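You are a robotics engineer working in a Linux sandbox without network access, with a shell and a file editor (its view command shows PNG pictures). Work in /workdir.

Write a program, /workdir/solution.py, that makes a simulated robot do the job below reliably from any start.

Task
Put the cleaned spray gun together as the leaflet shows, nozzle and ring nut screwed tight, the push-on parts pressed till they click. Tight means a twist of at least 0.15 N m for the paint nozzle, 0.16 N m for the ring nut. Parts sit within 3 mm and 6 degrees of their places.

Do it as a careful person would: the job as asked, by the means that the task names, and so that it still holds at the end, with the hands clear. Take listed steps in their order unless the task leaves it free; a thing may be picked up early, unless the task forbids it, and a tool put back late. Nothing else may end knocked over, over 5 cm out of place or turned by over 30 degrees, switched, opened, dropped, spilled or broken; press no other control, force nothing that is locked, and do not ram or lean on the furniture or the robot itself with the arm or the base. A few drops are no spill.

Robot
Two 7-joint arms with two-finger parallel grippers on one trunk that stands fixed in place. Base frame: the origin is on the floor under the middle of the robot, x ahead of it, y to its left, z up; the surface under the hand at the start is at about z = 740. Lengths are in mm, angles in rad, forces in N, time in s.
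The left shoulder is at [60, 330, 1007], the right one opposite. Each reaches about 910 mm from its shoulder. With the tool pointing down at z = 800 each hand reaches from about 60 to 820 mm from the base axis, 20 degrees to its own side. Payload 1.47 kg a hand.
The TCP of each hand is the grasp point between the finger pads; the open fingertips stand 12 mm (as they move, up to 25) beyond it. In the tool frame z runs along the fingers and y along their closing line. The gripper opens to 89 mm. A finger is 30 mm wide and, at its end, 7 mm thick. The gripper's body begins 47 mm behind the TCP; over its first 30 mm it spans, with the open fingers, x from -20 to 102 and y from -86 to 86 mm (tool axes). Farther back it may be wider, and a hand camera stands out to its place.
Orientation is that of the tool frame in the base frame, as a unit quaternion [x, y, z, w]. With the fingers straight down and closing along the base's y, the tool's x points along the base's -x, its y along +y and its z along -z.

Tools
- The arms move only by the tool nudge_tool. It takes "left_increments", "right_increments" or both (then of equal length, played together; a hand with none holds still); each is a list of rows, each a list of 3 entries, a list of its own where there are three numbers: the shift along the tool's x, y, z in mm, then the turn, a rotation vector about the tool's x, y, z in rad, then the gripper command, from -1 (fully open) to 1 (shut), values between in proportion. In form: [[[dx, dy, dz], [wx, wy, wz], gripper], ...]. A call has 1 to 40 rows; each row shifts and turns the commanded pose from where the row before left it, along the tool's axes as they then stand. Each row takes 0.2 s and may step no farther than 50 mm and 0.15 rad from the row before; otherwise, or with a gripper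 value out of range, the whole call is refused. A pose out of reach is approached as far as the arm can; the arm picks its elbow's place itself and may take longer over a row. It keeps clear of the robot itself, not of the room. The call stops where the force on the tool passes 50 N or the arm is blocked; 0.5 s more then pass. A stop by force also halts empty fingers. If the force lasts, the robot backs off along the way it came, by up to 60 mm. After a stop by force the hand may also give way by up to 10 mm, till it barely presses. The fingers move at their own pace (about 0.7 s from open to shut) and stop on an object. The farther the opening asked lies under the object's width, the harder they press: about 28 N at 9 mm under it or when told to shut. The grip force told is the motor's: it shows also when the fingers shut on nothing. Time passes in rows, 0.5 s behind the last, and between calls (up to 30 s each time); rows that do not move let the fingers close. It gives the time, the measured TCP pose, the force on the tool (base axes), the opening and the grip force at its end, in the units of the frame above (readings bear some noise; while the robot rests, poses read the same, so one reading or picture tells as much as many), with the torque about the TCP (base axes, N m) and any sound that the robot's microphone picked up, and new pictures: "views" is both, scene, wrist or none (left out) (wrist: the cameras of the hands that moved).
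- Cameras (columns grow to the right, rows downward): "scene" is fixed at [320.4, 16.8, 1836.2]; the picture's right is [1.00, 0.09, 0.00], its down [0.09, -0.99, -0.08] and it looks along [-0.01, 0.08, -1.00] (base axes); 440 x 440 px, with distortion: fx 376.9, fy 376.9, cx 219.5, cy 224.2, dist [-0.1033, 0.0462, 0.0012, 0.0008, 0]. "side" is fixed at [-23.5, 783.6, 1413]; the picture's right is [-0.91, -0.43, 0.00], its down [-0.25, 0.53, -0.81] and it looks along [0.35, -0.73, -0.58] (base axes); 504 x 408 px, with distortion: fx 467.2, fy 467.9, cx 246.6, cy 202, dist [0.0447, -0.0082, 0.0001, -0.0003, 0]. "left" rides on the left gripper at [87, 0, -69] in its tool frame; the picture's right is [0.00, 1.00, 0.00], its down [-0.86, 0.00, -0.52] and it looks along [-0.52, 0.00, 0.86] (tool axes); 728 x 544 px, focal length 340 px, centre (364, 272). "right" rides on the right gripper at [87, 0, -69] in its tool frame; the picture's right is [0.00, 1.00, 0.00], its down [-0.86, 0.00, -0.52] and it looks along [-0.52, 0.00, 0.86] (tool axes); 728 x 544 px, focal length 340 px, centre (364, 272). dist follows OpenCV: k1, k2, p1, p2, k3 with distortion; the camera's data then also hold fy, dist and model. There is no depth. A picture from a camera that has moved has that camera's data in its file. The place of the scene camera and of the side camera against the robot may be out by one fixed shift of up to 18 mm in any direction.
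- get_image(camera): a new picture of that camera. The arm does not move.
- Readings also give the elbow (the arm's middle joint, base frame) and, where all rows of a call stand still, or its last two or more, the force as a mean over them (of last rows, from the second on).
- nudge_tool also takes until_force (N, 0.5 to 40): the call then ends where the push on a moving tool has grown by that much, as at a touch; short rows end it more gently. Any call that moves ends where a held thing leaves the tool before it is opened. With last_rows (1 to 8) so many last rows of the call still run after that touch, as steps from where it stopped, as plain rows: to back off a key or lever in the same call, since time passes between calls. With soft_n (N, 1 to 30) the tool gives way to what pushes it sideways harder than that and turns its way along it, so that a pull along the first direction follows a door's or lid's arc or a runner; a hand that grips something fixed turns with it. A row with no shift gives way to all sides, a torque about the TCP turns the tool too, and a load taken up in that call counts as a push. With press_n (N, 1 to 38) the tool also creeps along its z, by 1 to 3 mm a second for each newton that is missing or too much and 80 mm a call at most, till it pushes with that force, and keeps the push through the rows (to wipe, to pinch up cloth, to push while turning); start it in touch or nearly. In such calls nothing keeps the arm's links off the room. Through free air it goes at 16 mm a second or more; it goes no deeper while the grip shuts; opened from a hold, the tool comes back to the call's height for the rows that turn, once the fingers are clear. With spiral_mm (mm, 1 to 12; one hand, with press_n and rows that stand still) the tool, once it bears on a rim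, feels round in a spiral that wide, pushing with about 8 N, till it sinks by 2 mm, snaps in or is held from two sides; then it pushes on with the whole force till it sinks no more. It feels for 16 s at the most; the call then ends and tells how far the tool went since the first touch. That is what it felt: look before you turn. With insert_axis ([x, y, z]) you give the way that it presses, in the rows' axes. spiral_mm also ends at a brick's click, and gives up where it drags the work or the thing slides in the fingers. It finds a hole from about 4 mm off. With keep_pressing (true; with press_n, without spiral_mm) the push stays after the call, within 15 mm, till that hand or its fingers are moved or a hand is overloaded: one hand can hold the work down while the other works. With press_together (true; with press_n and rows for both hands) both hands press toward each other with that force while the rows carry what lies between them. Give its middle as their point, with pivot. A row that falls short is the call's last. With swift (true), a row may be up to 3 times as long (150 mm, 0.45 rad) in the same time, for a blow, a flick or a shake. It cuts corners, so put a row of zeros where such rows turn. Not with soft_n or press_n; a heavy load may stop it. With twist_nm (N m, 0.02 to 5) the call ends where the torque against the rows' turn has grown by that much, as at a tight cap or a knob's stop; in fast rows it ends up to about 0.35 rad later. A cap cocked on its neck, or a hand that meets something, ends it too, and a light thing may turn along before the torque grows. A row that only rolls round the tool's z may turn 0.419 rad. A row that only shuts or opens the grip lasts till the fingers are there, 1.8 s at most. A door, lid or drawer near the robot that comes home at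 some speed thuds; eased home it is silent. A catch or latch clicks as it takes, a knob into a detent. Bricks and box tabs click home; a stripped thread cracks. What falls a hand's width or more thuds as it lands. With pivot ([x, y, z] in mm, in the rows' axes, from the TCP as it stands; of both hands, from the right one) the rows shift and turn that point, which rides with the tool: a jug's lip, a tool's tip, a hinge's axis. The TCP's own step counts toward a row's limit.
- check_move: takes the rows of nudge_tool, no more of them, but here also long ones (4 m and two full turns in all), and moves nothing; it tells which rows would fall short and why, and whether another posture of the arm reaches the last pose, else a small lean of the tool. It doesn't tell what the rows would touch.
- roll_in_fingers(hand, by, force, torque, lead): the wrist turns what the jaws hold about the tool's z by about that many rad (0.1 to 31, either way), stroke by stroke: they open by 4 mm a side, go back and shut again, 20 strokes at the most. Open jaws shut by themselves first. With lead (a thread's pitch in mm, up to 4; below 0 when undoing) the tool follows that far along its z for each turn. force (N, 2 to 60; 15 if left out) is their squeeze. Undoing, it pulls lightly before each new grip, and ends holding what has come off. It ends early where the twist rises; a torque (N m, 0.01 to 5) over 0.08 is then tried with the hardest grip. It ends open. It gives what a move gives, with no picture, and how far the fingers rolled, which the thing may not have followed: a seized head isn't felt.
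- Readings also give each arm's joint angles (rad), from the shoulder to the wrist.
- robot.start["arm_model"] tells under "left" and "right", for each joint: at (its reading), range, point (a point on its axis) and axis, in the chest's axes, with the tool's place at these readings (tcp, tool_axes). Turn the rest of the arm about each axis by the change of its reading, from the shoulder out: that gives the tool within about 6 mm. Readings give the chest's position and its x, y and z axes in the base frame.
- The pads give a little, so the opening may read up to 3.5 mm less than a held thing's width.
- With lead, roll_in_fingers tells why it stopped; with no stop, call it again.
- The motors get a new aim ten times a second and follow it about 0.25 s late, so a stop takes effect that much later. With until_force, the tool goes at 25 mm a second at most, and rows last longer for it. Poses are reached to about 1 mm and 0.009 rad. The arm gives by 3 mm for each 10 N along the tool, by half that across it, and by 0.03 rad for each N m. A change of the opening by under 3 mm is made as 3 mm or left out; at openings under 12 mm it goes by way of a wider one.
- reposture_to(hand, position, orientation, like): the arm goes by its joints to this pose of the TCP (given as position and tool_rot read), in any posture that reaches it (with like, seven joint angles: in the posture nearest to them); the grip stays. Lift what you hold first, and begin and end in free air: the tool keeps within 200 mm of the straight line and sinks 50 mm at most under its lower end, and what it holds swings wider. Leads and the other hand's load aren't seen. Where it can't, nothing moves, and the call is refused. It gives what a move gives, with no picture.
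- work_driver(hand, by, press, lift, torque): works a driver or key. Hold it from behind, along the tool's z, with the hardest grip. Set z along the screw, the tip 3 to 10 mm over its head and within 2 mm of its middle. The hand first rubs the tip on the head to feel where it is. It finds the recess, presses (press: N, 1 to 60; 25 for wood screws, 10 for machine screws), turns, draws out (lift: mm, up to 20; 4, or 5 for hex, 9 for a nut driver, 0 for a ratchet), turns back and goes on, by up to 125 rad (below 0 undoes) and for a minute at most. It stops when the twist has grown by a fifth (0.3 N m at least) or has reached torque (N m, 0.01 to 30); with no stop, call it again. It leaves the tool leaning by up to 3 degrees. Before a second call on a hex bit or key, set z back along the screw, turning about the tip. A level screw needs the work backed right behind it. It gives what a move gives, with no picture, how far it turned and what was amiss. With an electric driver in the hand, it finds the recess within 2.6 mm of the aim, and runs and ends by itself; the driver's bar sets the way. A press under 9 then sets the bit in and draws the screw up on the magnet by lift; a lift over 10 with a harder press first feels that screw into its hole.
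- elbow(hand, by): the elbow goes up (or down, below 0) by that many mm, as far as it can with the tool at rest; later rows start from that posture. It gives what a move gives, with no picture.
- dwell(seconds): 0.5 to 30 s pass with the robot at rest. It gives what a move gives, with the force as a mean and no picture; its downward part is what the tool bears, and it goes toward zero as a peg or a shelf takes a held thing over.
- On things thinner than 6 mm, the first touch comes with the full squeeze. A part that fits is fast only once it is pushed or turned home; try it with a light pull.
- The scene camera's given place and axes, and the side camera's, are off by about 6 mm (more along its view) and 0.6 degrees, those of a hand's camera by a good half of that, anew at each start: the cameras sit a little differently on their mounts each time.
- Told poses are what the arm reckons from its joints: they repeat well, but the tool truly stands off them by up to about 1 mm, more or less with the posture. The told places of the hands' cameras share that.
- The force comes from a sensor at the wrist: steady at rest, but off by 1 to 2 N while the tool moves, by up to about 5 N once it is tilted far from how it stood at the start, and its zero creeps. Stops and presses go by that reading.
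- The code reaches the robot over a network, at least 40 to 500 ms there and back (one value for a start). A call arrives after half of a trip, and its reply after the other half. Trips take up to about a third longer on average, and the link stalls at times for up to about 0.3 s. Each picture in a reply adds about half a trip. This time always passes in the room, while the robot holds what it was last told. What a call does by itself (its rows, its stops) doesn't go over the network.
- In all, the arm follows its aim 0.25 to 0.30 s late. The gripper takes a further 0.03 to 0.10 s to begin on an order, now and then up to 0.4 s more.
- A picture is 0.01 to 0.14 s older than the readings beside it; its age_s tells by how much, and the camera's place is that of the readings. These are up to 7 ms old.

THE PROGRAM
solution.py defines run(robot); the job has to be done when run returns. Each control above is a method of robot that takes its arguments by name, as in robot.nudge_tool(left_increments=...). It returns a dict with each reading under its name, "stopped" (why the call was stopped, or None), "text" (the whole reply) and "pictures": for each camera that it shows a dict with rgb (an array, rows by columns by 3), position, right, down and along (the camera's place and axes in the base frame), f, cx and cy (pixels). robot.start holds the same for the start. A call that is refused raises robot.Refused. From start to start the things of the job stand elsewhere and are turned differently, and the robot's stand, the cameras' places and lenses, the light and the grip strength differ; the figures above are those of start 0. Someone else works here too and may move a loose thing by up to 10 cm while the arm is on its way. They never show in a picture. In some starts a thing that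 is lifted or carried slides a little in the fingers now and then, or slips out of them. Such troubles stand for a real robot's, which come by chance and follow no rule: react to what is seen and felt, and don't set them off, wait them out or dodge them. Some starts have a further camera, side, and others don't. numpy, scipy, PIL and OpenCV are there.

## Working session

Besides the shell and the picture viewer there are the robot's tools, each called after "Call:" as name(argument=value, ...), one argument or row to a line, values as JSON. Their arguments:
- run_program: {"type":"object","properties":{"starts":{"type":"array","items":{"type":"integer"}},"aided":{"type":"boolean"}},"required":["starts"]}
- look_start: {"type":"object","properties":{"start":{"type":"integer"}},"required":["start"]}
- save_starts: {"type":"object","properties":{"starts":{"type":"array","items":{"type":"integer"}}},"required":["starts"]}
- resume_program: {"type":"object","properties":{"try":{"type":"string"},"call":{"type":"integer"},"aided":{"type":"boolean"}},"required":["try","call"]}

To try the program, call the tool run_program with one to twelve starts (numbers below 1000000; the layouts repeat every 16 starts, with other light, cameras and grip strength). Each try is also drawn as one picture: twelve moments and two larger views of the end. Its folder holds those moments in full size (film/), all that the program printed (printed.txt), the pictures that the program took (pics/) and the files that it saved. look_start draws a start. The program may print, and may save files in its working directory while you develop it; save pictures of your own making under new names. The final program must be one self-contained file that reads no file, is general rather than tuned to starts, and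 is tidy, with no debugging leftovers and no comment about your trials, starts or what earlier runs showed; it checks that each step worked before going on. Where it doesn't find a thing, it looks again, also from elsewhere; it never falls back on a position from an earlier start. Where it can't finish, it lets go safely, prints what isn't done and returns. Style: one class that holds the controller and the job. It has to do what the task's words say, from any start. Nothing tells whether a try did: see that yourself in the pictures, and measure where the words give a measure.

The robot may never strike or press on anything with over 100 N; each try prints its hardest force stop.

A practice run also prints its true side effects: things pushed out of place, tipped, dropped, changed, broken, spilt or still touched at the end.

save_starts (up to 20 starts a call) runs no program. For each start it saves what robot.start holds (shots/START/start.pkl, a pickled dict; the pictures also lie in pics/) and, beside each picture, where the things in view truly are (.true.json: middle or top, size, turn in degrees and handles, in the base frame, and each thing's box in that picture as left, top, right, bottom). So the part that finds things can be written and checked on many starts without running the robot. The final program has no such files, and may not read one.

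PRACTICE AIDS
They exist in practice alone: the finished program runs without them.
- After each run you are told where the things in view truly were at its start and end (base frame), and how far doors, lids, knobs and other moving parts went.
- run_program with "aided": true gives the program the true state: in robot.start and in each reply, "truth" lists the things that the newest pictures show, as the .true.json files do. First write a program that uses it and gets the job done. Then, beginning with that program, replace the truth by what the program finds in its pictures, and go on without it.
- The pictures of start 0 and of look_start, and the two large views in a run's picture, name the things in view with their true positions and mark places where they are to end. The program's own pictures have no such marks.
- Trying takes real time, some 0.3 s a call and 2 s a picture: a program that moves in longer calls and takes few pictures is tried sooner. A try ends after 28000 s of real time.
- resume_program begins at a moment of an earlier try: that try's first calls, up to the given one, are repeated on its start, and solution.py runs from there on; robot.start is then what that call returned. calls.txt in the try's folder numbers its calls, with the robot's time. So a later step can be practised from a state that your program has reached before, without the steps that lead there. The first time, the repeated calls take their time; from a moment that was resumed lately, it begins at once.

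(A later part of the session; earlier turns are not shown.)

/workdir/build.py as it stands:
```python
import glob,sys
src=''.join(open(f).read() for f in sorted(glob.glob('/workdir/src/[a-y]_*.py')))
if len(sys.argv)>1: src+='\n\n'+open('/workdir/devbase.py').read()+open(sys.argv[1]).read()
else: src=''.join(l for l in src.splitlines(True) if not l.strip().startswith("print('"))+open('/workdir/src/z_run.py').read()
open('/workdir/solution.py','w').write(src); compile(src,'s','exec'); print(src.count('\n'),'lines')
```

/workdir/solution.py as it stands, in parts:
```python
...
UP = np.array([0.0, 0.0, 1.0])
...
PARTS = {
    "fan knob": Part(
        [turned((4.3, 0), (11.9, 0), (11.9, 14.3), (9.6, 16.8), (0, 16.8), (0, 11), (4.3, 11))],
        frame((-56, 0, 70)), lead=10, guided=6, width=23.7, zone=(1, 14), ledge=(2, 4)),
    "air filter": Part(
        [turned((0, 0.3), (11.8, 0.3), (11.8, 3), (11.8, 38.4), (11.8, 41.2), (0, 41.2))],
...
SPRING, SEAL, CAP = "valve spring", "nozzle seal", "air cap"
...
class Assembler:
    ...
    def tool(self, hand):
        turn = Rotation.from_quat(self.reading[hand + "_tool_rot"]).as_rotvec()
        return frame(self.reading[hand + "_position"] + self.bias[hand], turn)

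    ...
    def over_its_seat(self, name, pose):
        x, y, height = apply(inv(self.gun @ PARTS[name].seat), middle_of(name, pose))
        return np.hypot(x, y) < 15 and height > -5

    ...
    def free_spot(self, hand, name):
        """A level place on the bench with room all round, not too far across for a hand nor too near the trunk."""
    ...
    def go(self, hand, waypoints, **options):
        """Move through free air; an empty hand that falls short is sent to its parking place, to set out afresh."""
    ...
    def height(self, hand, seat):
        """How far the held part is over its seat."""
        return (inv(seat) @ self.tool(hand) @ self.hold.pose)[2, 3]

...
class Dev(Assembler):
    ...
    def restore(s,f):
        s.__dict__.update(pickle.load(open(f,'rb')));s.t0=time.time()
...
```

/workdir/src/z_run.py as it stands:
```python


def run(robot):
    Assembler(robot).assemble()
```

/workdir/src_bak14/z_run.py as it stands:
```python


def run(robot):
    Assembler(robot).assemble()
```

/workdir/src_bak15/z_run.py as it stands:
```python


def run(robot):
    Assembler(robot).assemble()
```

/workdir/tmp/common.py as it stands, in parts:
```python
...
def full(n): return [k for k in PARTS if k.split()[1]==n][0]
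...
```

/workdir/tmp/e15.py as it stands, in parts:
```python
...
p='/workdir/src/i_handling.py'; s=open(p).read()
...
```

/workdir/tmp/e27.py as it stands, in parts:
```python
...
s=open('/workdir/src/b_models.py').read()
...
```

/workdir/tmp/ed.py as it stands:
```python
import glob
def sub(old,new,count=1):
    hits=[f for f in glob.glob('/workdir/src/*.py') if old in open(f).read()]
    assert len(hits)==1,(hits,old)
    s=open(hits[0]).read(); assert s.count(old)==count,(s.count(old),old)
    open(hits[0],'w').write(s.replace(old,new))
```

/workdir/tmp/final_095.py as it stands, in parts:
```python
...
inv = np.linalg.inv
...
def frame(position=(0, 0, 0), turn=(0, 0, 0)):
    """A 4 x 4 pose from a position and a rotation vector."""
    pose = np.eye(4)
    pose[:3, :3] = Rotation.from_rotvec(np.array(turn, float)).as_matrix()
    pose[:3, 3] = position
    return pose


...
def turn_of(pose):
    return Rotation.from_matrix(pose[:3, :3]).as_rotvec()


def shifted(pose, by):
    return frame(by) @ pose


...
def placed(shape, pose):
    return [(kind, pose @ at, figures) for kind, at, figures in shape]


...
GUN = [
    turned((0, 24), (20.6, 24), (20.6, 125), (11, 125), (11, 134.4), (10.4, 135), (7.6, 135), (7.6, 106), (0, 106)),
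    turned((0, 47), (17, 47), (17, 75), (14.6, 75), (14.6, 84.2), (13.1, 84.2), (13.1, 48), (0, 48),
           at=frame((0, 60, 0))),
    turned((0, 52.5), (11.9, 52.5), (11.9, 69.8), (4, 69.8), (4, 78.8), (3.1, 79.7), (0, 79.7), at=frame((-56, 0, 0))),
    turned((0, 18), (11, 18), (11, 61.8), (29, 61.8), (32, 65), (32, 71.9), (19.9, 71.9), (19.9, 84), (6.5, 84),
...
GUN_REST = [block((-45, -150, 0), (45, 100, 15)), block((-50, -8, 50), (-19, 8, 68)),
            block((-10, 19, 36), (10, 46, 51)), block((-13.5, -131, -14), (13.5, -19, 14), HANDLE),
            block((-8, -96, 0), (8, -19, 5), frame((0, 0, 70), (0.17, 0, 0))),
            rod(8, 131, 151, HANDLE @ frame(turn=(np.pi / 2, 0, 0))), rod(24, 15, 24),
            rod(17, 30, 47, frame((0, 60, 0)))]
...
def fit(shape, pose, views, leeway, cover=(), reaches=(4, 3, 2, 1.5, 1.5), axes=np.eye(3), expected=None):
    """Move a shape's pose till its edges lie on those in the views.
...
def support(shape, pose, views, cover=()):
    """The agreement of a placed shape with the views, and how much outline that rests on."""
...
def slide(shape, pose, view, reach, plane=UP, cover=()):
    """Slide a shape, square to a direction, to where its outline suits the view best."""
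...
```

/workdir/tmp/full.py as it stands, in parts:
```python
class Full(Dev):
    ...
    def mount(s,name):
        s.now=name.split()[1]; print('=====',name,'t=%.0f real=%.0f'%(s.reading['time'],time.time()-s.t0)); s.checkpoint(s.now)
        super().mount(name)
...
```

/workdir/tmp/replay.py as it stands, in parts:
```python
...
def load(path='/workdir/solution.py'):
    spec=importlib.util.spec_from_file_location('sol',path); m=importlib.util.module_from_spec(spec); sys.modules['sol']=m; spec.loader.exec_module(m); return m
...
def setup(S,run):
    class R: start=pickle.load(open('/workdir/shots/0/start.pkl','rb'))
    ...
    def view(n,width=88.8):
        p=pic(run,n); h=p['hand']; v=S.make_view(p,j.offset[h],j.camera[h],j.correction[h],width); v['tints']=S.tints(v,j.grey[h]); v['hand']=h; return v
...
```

```bash
cd /workdir && grep -H "^gun" runs/0[789]*/log.txt | sed -e 's/runs\///; s/\/log.txt:gun//; s/leaflet.*//' | python3 -c "
import sys,re,numpy as np
np.set_printoptions(precision=1,suppress=True,linewidth=200)
rows=[]
for l in sys.stdin:
    n=l.split()[0]; v=[float(x) for x in re.findall(r'-?\d+\.\d*(?:e-?\d+)?',l[len(n):])]
    g=np.array(v[:3]); t=np.array([round((g[0]-25)/50)*50+25,round((g[1]-10)/50)*50+10,740]); o=np.array(v[6:9])
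    rows.append((n,int(n.split('start')[1])%16,g-t,g-t-o))
L=np.array([r[2] for r in rows]); R=np.array([r[3] for r in rows])
print(len(rows),'left mean',L.mean(0),'sd',L.std(0),'right mean',R.mean(0),'sd',R.std(0))
for r in sorted(rows,key=lambda r:-max(abs(r[2]).max(),abs(r[3]).max()))[:16]: print(r)
"
cat > tmp/cal149.py <<'E'
exec(open('/workdir/tmp/replay.py').read())
S=load('/workdir/tmp/final_095.py')
for run in ('094_start149','093_start149','094_start157'):
    keep=[]; he=S.hand_eye
    def spy(s,g):
        c,gun=he(s,g); m=S.frame((0,0,110)); print(run,len(s),'corr',c[:3,3],S.turn_of(c)*1000,'gun',gun[:3,3])
        for told,seen in s:
            e=S.inv(gun@m)@told@c@seen@m; print('    ',told[:3,3].round(),'res',e[:3,3],S.turn_of(e)*1000)
        return c,gun
    S.hand_eye=spy; setup(S,run); S.hand_eye=he
E
python3 tmp/cal149.py
```

```text
69 left mean [ 0.3 -0.1  0.5] sd [1.1 1.  0.5] right mean [-0.1  0.   0.3] sd [0.4 0.5 0.8]
('094_start149', 5, array([2.2, 0.1, 0.4]), array([ 0.4, -0.4, -4.5]))
('084_start132', 4, array([0.4, 2.3, 0.4]), array([-0.3,  0.3, -2.4]))
('083_start127', 15, array([ 1.1, -2.3,  1.5]), array([-0.3, -0.1,  0. ]))
('083_start130', 2, array([-2.1,  0.5,  1. ]), array([-0. ,  0.3,  0.4]))
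('091_start9', 9, array([1.9, 1. , 0.5]), array([-0.1, -0.1,  0.5]))
('073_start85', 5, array([-0.6,  1.9,  1. ]), array([-0.1,  0.5,  0.7]))
('083_start121', 9, array([-1.9, -0.1,  1.1]), array([-0.1, -0.6,  1.2]))
('092_start2', 2, array([0.3, 1.8, 0.5]), array([-0.5,  0.3,  0.6]))
('081_start111', 15, array([ 0.5, -1.8,  0.8]), array([0.1, 0.1, 1.1]))
('083_start128', 0, array([-0.2,  0.5,  1.8]), array([0. , 0.5, 0.4]))
('088_start141', 13, array([ 1.7, -0.9,  0.1]), array([0.2, 0.1, 0.8]))
('090_start141', 13, array([ 1.7, -0.9,  0.4]), array([0.2, 0.2, 0.7]))
('082_start115', 3, array([1.7, 1. , 0.6]), array([ 0.2, -1.4,  0.4]))
('083_start120', 8, array([1.7, 0.8, 0.5]), array([-1.3, -0.1,  1. ]))
('082_start118', 6, array([-1.7, -0. ,  0.6]), array([-0. , -0. , -0.1]))
('082_start116', 4, array([ 0.2,  1.7, -0.5]), array([-0.3, -0.6,  0.1]))
094_start149 9 corr [-4.24  3.42  4.19] [-0.64 -0.58  2.6 ] gun [427.2  -39.93 740.38]
     [ 470. -156. 1062.] res [ 0.24 -0.24 -0.  ] [ 1.77  0.79 -1.88]
     [ 470.   64. 1062.] res [ 0.01 -0.04 -0.26] [-1.18 -0.6   1.43]
     [ 493. -108. 1006.] res [ 0.22  0.17 -0.1 ] [-0.99 -2.69  2.97]
     [ 494.  -29. 1044.] res [-0.06  0.28 -0.32] [-1.2  -3.9   2.36]
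     [ 454.   37. 1007.] res [-0.18 -0.2  -0.19] [ 0.63 -3.55  0.67]
     [ 449.   16. 1045.] res [ 0.19 -0.09  0.12] [ 1.86 -5.93  0.4 ]
     [ 414. -109. 1044.] res [-0.1   0.22  0.72] [-0.18 -3.33 -1.35]
     [ 347.  -67. 1007.] res [-0.3  -0.26  1.02] [-1.06 -7.28 -1.5 ]
     [ 368.  -62. 1044.] res [-0.02  0.17 -0.  ] [-3.3  -1.41 -3.01]
094_start149 7 corr [ 0.   -1.93 10.11] [ 1.5  -3.05 -5.23] gun [425.37 -40.41 735.52]
     [ 465. -149. 1060.] res [-0.4   0.27  1.45] [-12.32  -6.    -5.11]
     [ 467.   69. 1059.] res [-0.05 -2.19 -2.81] [18.13 -0.64 -0.37]
     [ 418.   24. 1043.] res [ 0.42  1.2  -2.53] [ -4.63   3.05 -10.73]
     [ 347.   -7. 1005.] res [-0.01 -0.11  0.  ] [  5.02 -11.65   2.14]
     [ 487.  -65. 1041.] res [-0.09  0.47  4.6 ] [-1.84 -2.07  2.95]
     [ 440. -124. 1006.] res [ 0.01 -0.05  4.25] [ 3.29 -1.46  3.08]
     [ 436. -105. 1043.] res [ 0.12 -0.9  -2.8 ] [-15.91   3.92  -0.42]
093_start149 9 corr [-4.46  3.6   3.54] [-0.19 -0.54  1.06] gun [427.11 -39.77 740.9 ]
     [ 470. -156. 1062.] res [ 0.42 -0.49  0.58] [ 1.73 -0.04 -1.4 ]
     [ 469.   64. 1061.] res [ 0.13 -0.25 -0.12] [-1.77 -1.48  1.17]
     [ 492. -107. 1006.] res [-0.27  0.67 -1.05] [ 4.01 -0.94  2.52]
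     [ 494.  -31. 1045.] res [-0.07  0.12 -0.62] [-1.53 -3.69  4.42]
     [ 453.   38. 1008.] res [-0.27  0.27  0.05] [ 1.15 -2.96  0.78]
     [ 449.   16. 1045.] res [ 0.16 -0.23 -0.88] [ 4.65 -2.94  0.72]
     [ 412. -108. 1045.] res [0.2  0.26 0.64] [ 0.68 -3.23 -1.42]
     [ 348.  -70. 1007.] res [-0.37 -0.35  0.24] [ 1.01  1.85 -6.24]
     [ 368.  -62. 1045.] res [0.04 0.08 0.22] [-0.72 -4.61 -2.26]
093_start149 8 corr [-0.01 -1.26  8.33] [ 0.47 -3.96 -0.2 ] gun [425.22 -40.68 738.42]
     [ 465. -150. 1061.] res [-0.29  0.35  3.53] [-1.45  2.86 -1.4 ]
     [ 467.   68. 1060.] res [-1.18 -1.52 -3.83] [17.31 -0.37 -0.16]
     [ 494.   15. 1007.] res [-2.35 -0.12 -3.9 ] [ 18.09 -11.22   3.56]
     [ 418.   25. 1043.] res [ 0.3   1.19 -3.44] [-3.31  3.14 -7.99]
     [ 366.  -16. 1043.] res [0.01 0.49 3.68] [ 2.53 -4.09 -6.16]
     [ 487.  -64. 1043.] res [ 0.02 -0.04  4.1 ] [-1.46 -1.61  2.12]
     [ 441. -125. 1006.] res [ 0.64 -0.2   3.87] [5.34 0.23 3.13]
     [ 436. -104. 1043.] res [ 0.75 -0.2  -4.02] [-14.08   5.14   0.52]
094_start157 9 corr [-1.95  2.47  4.01] [-3.48  0.52 -6.35] gun [526.4    9.82 740.45]
     [ 569. -102. 1064.] res [-0.04 -0.08  0.63] [ 3.27  3.09 -0.83]
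     [ 569.  116. 1062.] res [ 0.01 -0.15 -0.4 ] [-2.06  0.92  0.22]
     [ 602.  -42. 1008.] res [ 0.12 -0.13  0.18] [1.41 0.69 2.67]
     [ 589.   36. 1045.] res [-0.06  0.17  0.01] [ 0.73 -1.95  2.29]
     [ 537.   94. 1008.] res [-0.1  -0.08 -0.43] [ 2.17 -0.28 -0.11]
     [ 535.   72. 1046.] res [-0.08  0.01 -0.56] [ 2.63 -1.09  0.44]
     [ 525.  -58. 1045.] res [0.18 0.01 0.51] [1.04 1.63 0.31]
     [ 452.  -29. 1008.] res [ 0.09  0.07 -0.08] [ 0.8   1.4  -2.74]
     [ 470.  -21. 1045.] res [-0.1   0.23  0.14] [ 0.82 -1.66 -2.43]
094_start157 9 corr [ 0.91  2.54 -3.18] [-2.28  2.75 -1.1 ] gun [523.82  11.16 741.31]
     [ 564. -100. 1059.] res [-0.15 -0.05  0.57] [ 5.12  1.23 -1.86]
     [ 565.  120. 1060.] res [ 0.01 -0.22  0.02] [-0.04 -1.44 -0.05]
     [ 597.   61. 1006.] res [-0.02 -0.12 -0.28] [ 1.76 -4.72  1.94]
     [ 520.   76. 1041.] res [-0.06 -0.08 -1.26] [ 1.29 -1.57 -0.27]
     [ 447.   45. 1004.] res [ 0.03  0.06 -0.82] [ 3.18 -0.68 -1.23]
     [ 467.   35. 1043.] res [-0.18  0.27 -0.42] [ 2.45  1.25 -2.88]
     [ 585.  -17. 1043.] res [-0.01  0.11  0.24] [ 1.8  -3.38  2.24]
     [ 536.  -75. 1006.] res [0.25 0.02 0.72] [ 3.23 -1.01  0.39]
     [ 533.  -55. 1042.] res [0.16 0.03 0.62] [ 3.59 -1.62  1.4 ]
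```

```bash
cd /workdir/tmp && cat > e46.py <<'E'
from ed import sub
sub('''            pose = slide(GUN, self.gun, view, 24, cover=placed(GUN_REST, self.gun))[0]
            pose = fit(GUN, pose, [view], (10, 10, 10, 0.03, 0.03, 0.03), placed(GUN_REST, pose),
                       (6, 4, 3, 2, 1.5, 1.5))
            if support(GUN, pose, [view], placed(GUN_REST, pose))[0] > 0.35:
''','''            pose, score = self.gun_in(view)
            if score > 0.35:
''')
sub('''    def calibrate(self, hand):
''','''    def gun_in(self, view):
        """The gun's pose as one view gives it, and its support; the camera may be nearer or farther than told."""
        fits = []
        for farther in (0, -6, 6, -12, 12):
            pose = shifted(self.gun, farther * view["pose"][:3, 2])
            pose = slide(GUN, pose, view, 24, cover=placed(GUN_REST, pose))[0]
            pose = fit(GUN, pose, [view], (10, 10, 10, 0.03, 0.03, 0.03), placed(GUN_REST, pose),
                       (6, 4, 3, 2, 1.5, 1.5))
            fits.append((pose, support(GUN, pose, [view], placed(GUN_REST, pose))[0]))
        return max(fits, key=lambda item: item[1])

    def calibrate(self, hand):
''')
E
python3 e46.py; cd ..; python3 build.py; cat > tmp/calall.py <<'E'
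exec(open('/workdir/tmp/replay.py').read())
import time
from multiprocessing import Pool
cv2.setNumThreads(1)
O=load('/workdir/tmp/final_095.py'); N=load()
def one(run):
    out=[]
    for S in (O,N):
        he=S.hand_eye; got=[]
        def spy(s,g):
            c,gun=he(s,g); m=S.frame((0,0,110)); e=np.array([(S.inv(gun@m)@told@c@seen@m)[:3,3] for told,seen in s]); p=gun[:3,3]
            got.append((len(s),np.sqrt((e**2).sum(1).mean()),p-[round((p[0]-25)/50)*50+25,round((p[1]-10)/50)*50+10,740],c[2,3])); return c,gun
        S.hand_eye=spy; t=time.time()
        try: setup(S,run)
        finally: S.hand_eye=he
        out.append('%4.0fs '%(time.time()-t)+' '.join('n%d rms%.1f %s c%.0f'%(n,r,np.round(e,1),c) for n,r,e,c in got))
    print(run,'\n   old',out[0],'\n   new',out[1],flush=True)
if __name__=='__main__':
    with Pool(2) as P: P.map(one,sys.argv[1:],1)
E
timeout 280 python3 tmp/calall.py 094_start149 093_start149 084_start132 083_start127 083_start130 083_start128 093_start156 093_start159 093_start148 087_start137
```

```text
2265 lines
094_start149 
   old   12s n9 rms0.5 [2.2 0.1 0.4] c4 n7 rms3.2 [ 0.4 -0.4 -4.5] c10 
   new   28s n9 rms0.5 [2.2 0.1 0.4] c4 n9 rms0.5 [ 0.6 -0.3  0.1] c10
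093_start149 
   old   12s n9 rms0.7 [2.1 0.2 0.9] c4 n8 rms4.0 [ 0.2 -0.7 -1.6] c8 
   new   28s n9 rms0.8 [2.1 0.2 0.8] c4 n9 rms0.4 [ 0.4 -0.3  0.9] c10
083_start127 
   old   11s n9 rms0.4 [ 1.1 -2.3  1.5] c0 n9 rms0.5 [-0.3 -0.1  0. ] c2 
   new   27s n9 rms0.3 [ 1.1 -2.3  1.5] c-0 n9 rms0.4 [-0.3 -0.1  0. ] c2
084_start132 
   old   12s n9 rms0.5 [0.4 2.3 0.4] c5 n5 rms4.4 [-0.3  0.3 -2.4] c6 
   new   28s n9 rms0.5 [0.4 2.3 0.4] c5 n9 rms0.4 [ 0.4 -0.3  0.1] c11
083_start130 
   old   12s n9 rms0.4 [-2.1  0.5  1. ] c4 n9 rms0.8 [-0.   0.3  0.4] c-3 
   new   28s n9 rms0.5 [-2.1  0.5  1. ] c4 n9 rms0.8 [-0.   0.3  0.2] c-2
083_start128 
   old   12s n9 rms0.5 [-0.2  0.5  1.8] c-6 n9 rms0.6 [-0.   0.5  0.4] c1 
   new   29s n9 rms0.5 [-0.2  0.5  1.7] c-6 n9 rms0.6 [-0.   0.5  0.4] c1
093_start156 
   old   12s n9 rms0.4 [ 0.1 -0.7  1. ] c-8 n9 rms0.4 [-0.2  0.2  0.2] c-4 
   new   28s n9 rms0.4 [ 0.1 -0.7  1. ] c-8 n9 rms0.4 [-0.2  0.2  0.2] c-4
093_start159 
   old   12s n9 rms0.3 [-2.3 -0.7 -0.8] c4 n9 rms0.5 [ 0.3 -0.4  0.7] c-1 
   new   28s n9 rms0.3 [-2.3 -0.7 -0.8] c4 n9 rms0.4 [ 0.3 -0.4  0.6] c-1
093_start148 
   old   11s n9 rms0.5 [ 1.2 -0.1  0.5] c2 n9 rms0.5 [-0.1 -0.6 -0.2] c-5 
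   new   19s n9 rms0.5 [ 1.2 -0.1  0.4] c2 n9 rms0.5 [-0.1 -0.6 -0.1] c-5
087_start137 
   old   10s n9 rms0.5 [ 1.4 -0.8  0.8] c-3 n9 rms1.0 [-0.2  0.2  1.3] c-6 
   new   19s n9 rms0.5 [ 1.4 -0.8  0.8] c-3 n9 rms0.3 [-0.2  0.2  1. ] c-5
```

```bash
cd /workdir && grep -n -B4 "passed its limit" runs/094_start149/log.txt | grep -v "watch\|track" | sed -e 's/(the readings are.*//' -e 's/  */ /g' | cut -c1-190 | head -50; grep -n "passed its limit" runs/094_start149/log.txt | grep ">>" | cut -c1-140
```

```text
585-move right True [424.5 -46.35 912.62] [-0.09 0.1 -0.24] [ 0.2 0.3 -0.2] 
586-Setback with the nozzle seal: it doesn't go on.
587-SETBACK nozzle seal it doesn't go on
588-look right my/123_regroup_seal bias [1.5 0.16 5.28]
589: >> nudge_tool stopped in row 4 (right hand): the force on the tool passed its limit at 57 N 
590:move right False [ 543.83 -143.84 792.68] [-110.02 92.09 117. ] [-4.4 3. 1.5] stopped in row 4 (right hand): the force on the tool passed its limit at 57 N 
591-Setback with the nozzle seal: the hand was stopped on its way.
592-SETBACK nozzle seal the hand was stopped on its way
593-look right my/124_regroup_seal bias [ 1.53 -0.23 5.01]
594: >> nudge_tool stopped in row 4 (right hand): the force on the tool passed its limit at 54 N 
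595:move right False [ 543.83 -143.84 792.68] [-110.4 91.11 116.24] [-4.6 3. 1.4] stopped in row 4 (right hand): the force on the tool passed its limit at 54 N 
596-Setback with the nozzle seal: the hand was stopped on its way.
597-SETBACK nozzle seal the hand was stopped on its way
598-look right my/125_regroup_seal bias [1.11 0.23 4.81]
599: >> nudge_tool stopped in row 4 (right hand): the force on the tool passed its limit at 55 N 
600:move right False [ 543.83 -143.84 792.68] [-110.82 91.27 115.63] [-4. 3.5 0.7] stopped in row 4 (right hand): the force on the tool passed its limit at 55 N 
601-Setback with the nozzle seal: the hand was stopped on its way.
602-SETBACK nozzle seal the hand was stopped on its way
603-look right my/126_regroup_seal bias [1.3 0.06 4.75]
604: >> nudge_tool stopped in row 4 (right hand): the force on the tool passed its limit at 73 N 
605:move right False [ 543.83 -143.84 792.68] [-110.52 93.5 115.68] [-3.3 4.5 0.4] stopped in row 4 (right hand): the force on the tool passed its limit at 73 N 
606-Setback with the nozzle seal: the hand was stopped on its way.
607-SETBACK nozzle seal the hand was stopped on its way
608-look right my/127_regroup_seal bias [ 1.02 -0.05 5.11]
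609: >> nudge_tool stopped in row 4 (right hand): the force on the tool passed its limit at 73 N 
610:move right False [ 543.83 -143.84 792.68] [-108.91 94.79 115.64] [-2.9 4.4 1.9] stopped in row 4 (right hand): the force on the tool passed its limit at 73 N 
589:   >> nudge_tool stopped in row 4 (right hand): the force on the tool passed its limit at 57 N (the readings are from after the stop); t
594:   >> nudge_tool stopped in row 4 (right hand): the force on the tool passed its limit at 54 N (the readings are from after the stop); t
599:   >> nudge_tool stopped in row 4 (right hand): the force on the tool passed its limit at 55 N (the readings are from after the stop); t
604:   >> nudge_tool stopped in row 4 (right hand): the force on the tool passed its limit at 73 N (the readings are from after the stop); t
609:   >> nudge_tool stopped in row 4 (right hand): the force on the tool passed its limit at 73 N (the readings are from after the stop); t
```

```bash
cd /workdir/tmp && cat > e47.py <<'E'
from ed import sub
sub('''        name = self.hold.name
        spot = self.free_spot(hand, name)
''','''        name = self.hold.name
        if name == SEAL and self.over_its_seat(name, self.tool(hand) @ self.hold.pose):    # it is round the stem
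            rise = max(55 - self.height(hand, self.gun @ PARTS[name].seat), 0)
            self.go(hand, [shifted(self.aim[hand], rise * UP)], until_force=10)
        spot = self.free_spot(hand, name)
''')
E
python3 e47.py; cd ..; python3 build.py; cp solution.py tmp/final_096.py; cat rs; grep "CHECKPOINT seal" runs/094_start157/log.txt; cat > tmp/sealoff.py <<'E'
exec(open('/workdir/tmp/full.py').read().split('def run(')[0])
class T(Full):
    first=True
    def take(s,name,*a):
        super().take(name,*a)
        if name==SEAL and s.first: s.first=False; s.tries=0
def run(robot):
    j=T(robot)
    try:
        j.restore('/workdir/runs/094_start157/my/ck_seal.ck'); j.reading=dict(robot.start); j.done=list(j.fitted)
        j.mount(SEAL)
    except Exception: traceback.print_exc(file=sys.stdout)
    print('END t=%.0f real=%.0f'%(j.reading['time'],time.time()-j.t0))
    sys.stdout=j.out
    print([l.strip()[:90] for l in open('log.txt') if l.startswith(('SETBACK','END','Traceback'))])
E
python3 build.py tmp/sealoff.py; grep -n dwell runs/094_start157/calls.txt
```

```text
2268 lines
#!/bin/bash
# rs CKRUN PART STOP : dev build that takes up a run whose PART has just fallen
cd /workdir; sed -i '/^RESUME=/,$d' tmp/res.py; echo "RESUME=['/workdir/runs/$1/my/ck_$2.ck','$3']" >> tmp/res.py; python3 build.py tmp/res.py
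CHECKPOINT seal 247 386.3
2337 lines
68:68 146.2 s dwell
113:113 211.7 s dwell
146:146 250.7 s dwell
193:193 310.3 s dwell
220:220 347.2 s dwell
247:247 386.3 s dwell
364:364 556.6 s dwell
429:429 751.5 s dwell
458:458 797.4 s dwell
486:486 841.1 s dwell
526:526 973.4 s dwell
572:572 1031.8 s dwell
608:608 1077.6 s dwell
```

```bash
cd /workdir && ls && wc -l solution.py tmp/final_096.py && ls runs | tail -5
```

```text
__pycache__
base.py
build.py
callof
cfg
chk
dev0.py
devbase.py
f
g
lg
lib.py
pics
rs
runs
s
shots
solution.py
src
src_bak1
src_bak10
src_bak11
src_bak12
src_bak13
src_bak14
src_bak15
src_bak2
src_bak3
src_bak4
src_bak5
src_bak6
src_bak7
src_bak8
src_bak9
start0
tmp
  2337 solution.py
  2268 tmp/final_096.py
  4605 total
093_start157
093_start158
093_start159
094_start149
094_start157
```

Call:
resume_program(
  try="094_start157",
  call=247,
  aided=true,
)

```text
start 157: the program ran to its end; ended at 486 s after 73 calls; force stops 0; side effects: none; picture: runs/095_start157/film.png
truly, at the start (base frame, mm): valve spring middle [394.0, 66.0, 758.0], turned -105.0 degrees; valve stem middle [462.0, 69.0, 766.0], turned 151.0 degrees; nozzle seal middle [375.0, 290.0, 757.0], turned -90.0 degrees; air baffle middle [573.0, 206.0, 752.0], turned -97.0 degrees; air cap middle [590.0, 320.0, 767.0], turned 75.0 degrees; air filter middle [356.0, 62.0, 761.0], turned 177.0 degrees; paint nozzle middle [602.0, 28.0, 754.0], turned 14.0 degrees; ring nut middle [364.0, 409.0, 754.0], turned -154.0 degrees; filter cover middle [549.0, 407.0, 750.0], turned 77.0 degrees; fan knob middle [772.0, 231.0, 748.0], turned -132.0 degrees; cup gasket middle [573.0, -267.0, 775.0], turned 180.0 degrees; suction tube middle [464.0, -260.0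, 763.0], turned 0.0 degrees; tube strainer middle [381.0, -264.0, 764.0], turned 180.0 degrees
truly, at the end (base frame, mm): valve spring middle [525.0, 10.0, 863.0], turned -97.0 degrees; valve stem middle [525.0, 10.0, 882.0], turned -148.0 degrees; nozzle seal middle [525.0, 10.0, 867.0], turned -124.0 degrees; air baffle middle [573.0, 206.0, 752.0], turned -97.0 degrees; air cap middle [590.0, 320.0, 767.0], turned 75.0 degrees; air filter middle [525.0, 70.0, 811.0], turned 164.0 degrees; paint nozzle middle [602.0, 28.0, 754.0], turned 14.0 degrees; ring nut middle [364.0, 409.0, 754.0], turned -154.0 degrees; filter cover middle [525.0, 70.0, 827.0], turned -57.0 degrees; fan knob middle [469.0, 10.0, 819.0], turned -57.0 degrees; cup gasket middle [573.0, -267.0, 775.0], turned 180.0 degrees; suction tube middle [464.0, -260.0, 763.0], turned 0.0 degrees; tube strainer middle [381.0, -264.0, 764.0], turned 180.0 degrees; leaflet middle [813.0, -53.0, 873.0], turned -95.0 degrees
['END t=485 real=44']
```

```bash
cd /workdir && python3 build.py && awk 'length>120' solution.py | wc -l && cmp solution.py tmp/final_096.py && echo same && python3 -c "import ast;ast.parse(open('solution.py').read())" && cat runs/095_start157/printed.txt | tail; grep -n -i "truth\|open(\|pickle\|debug" solution.py | head
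```

```text
2268 lines
0
same
['END t=485 real=44']
```

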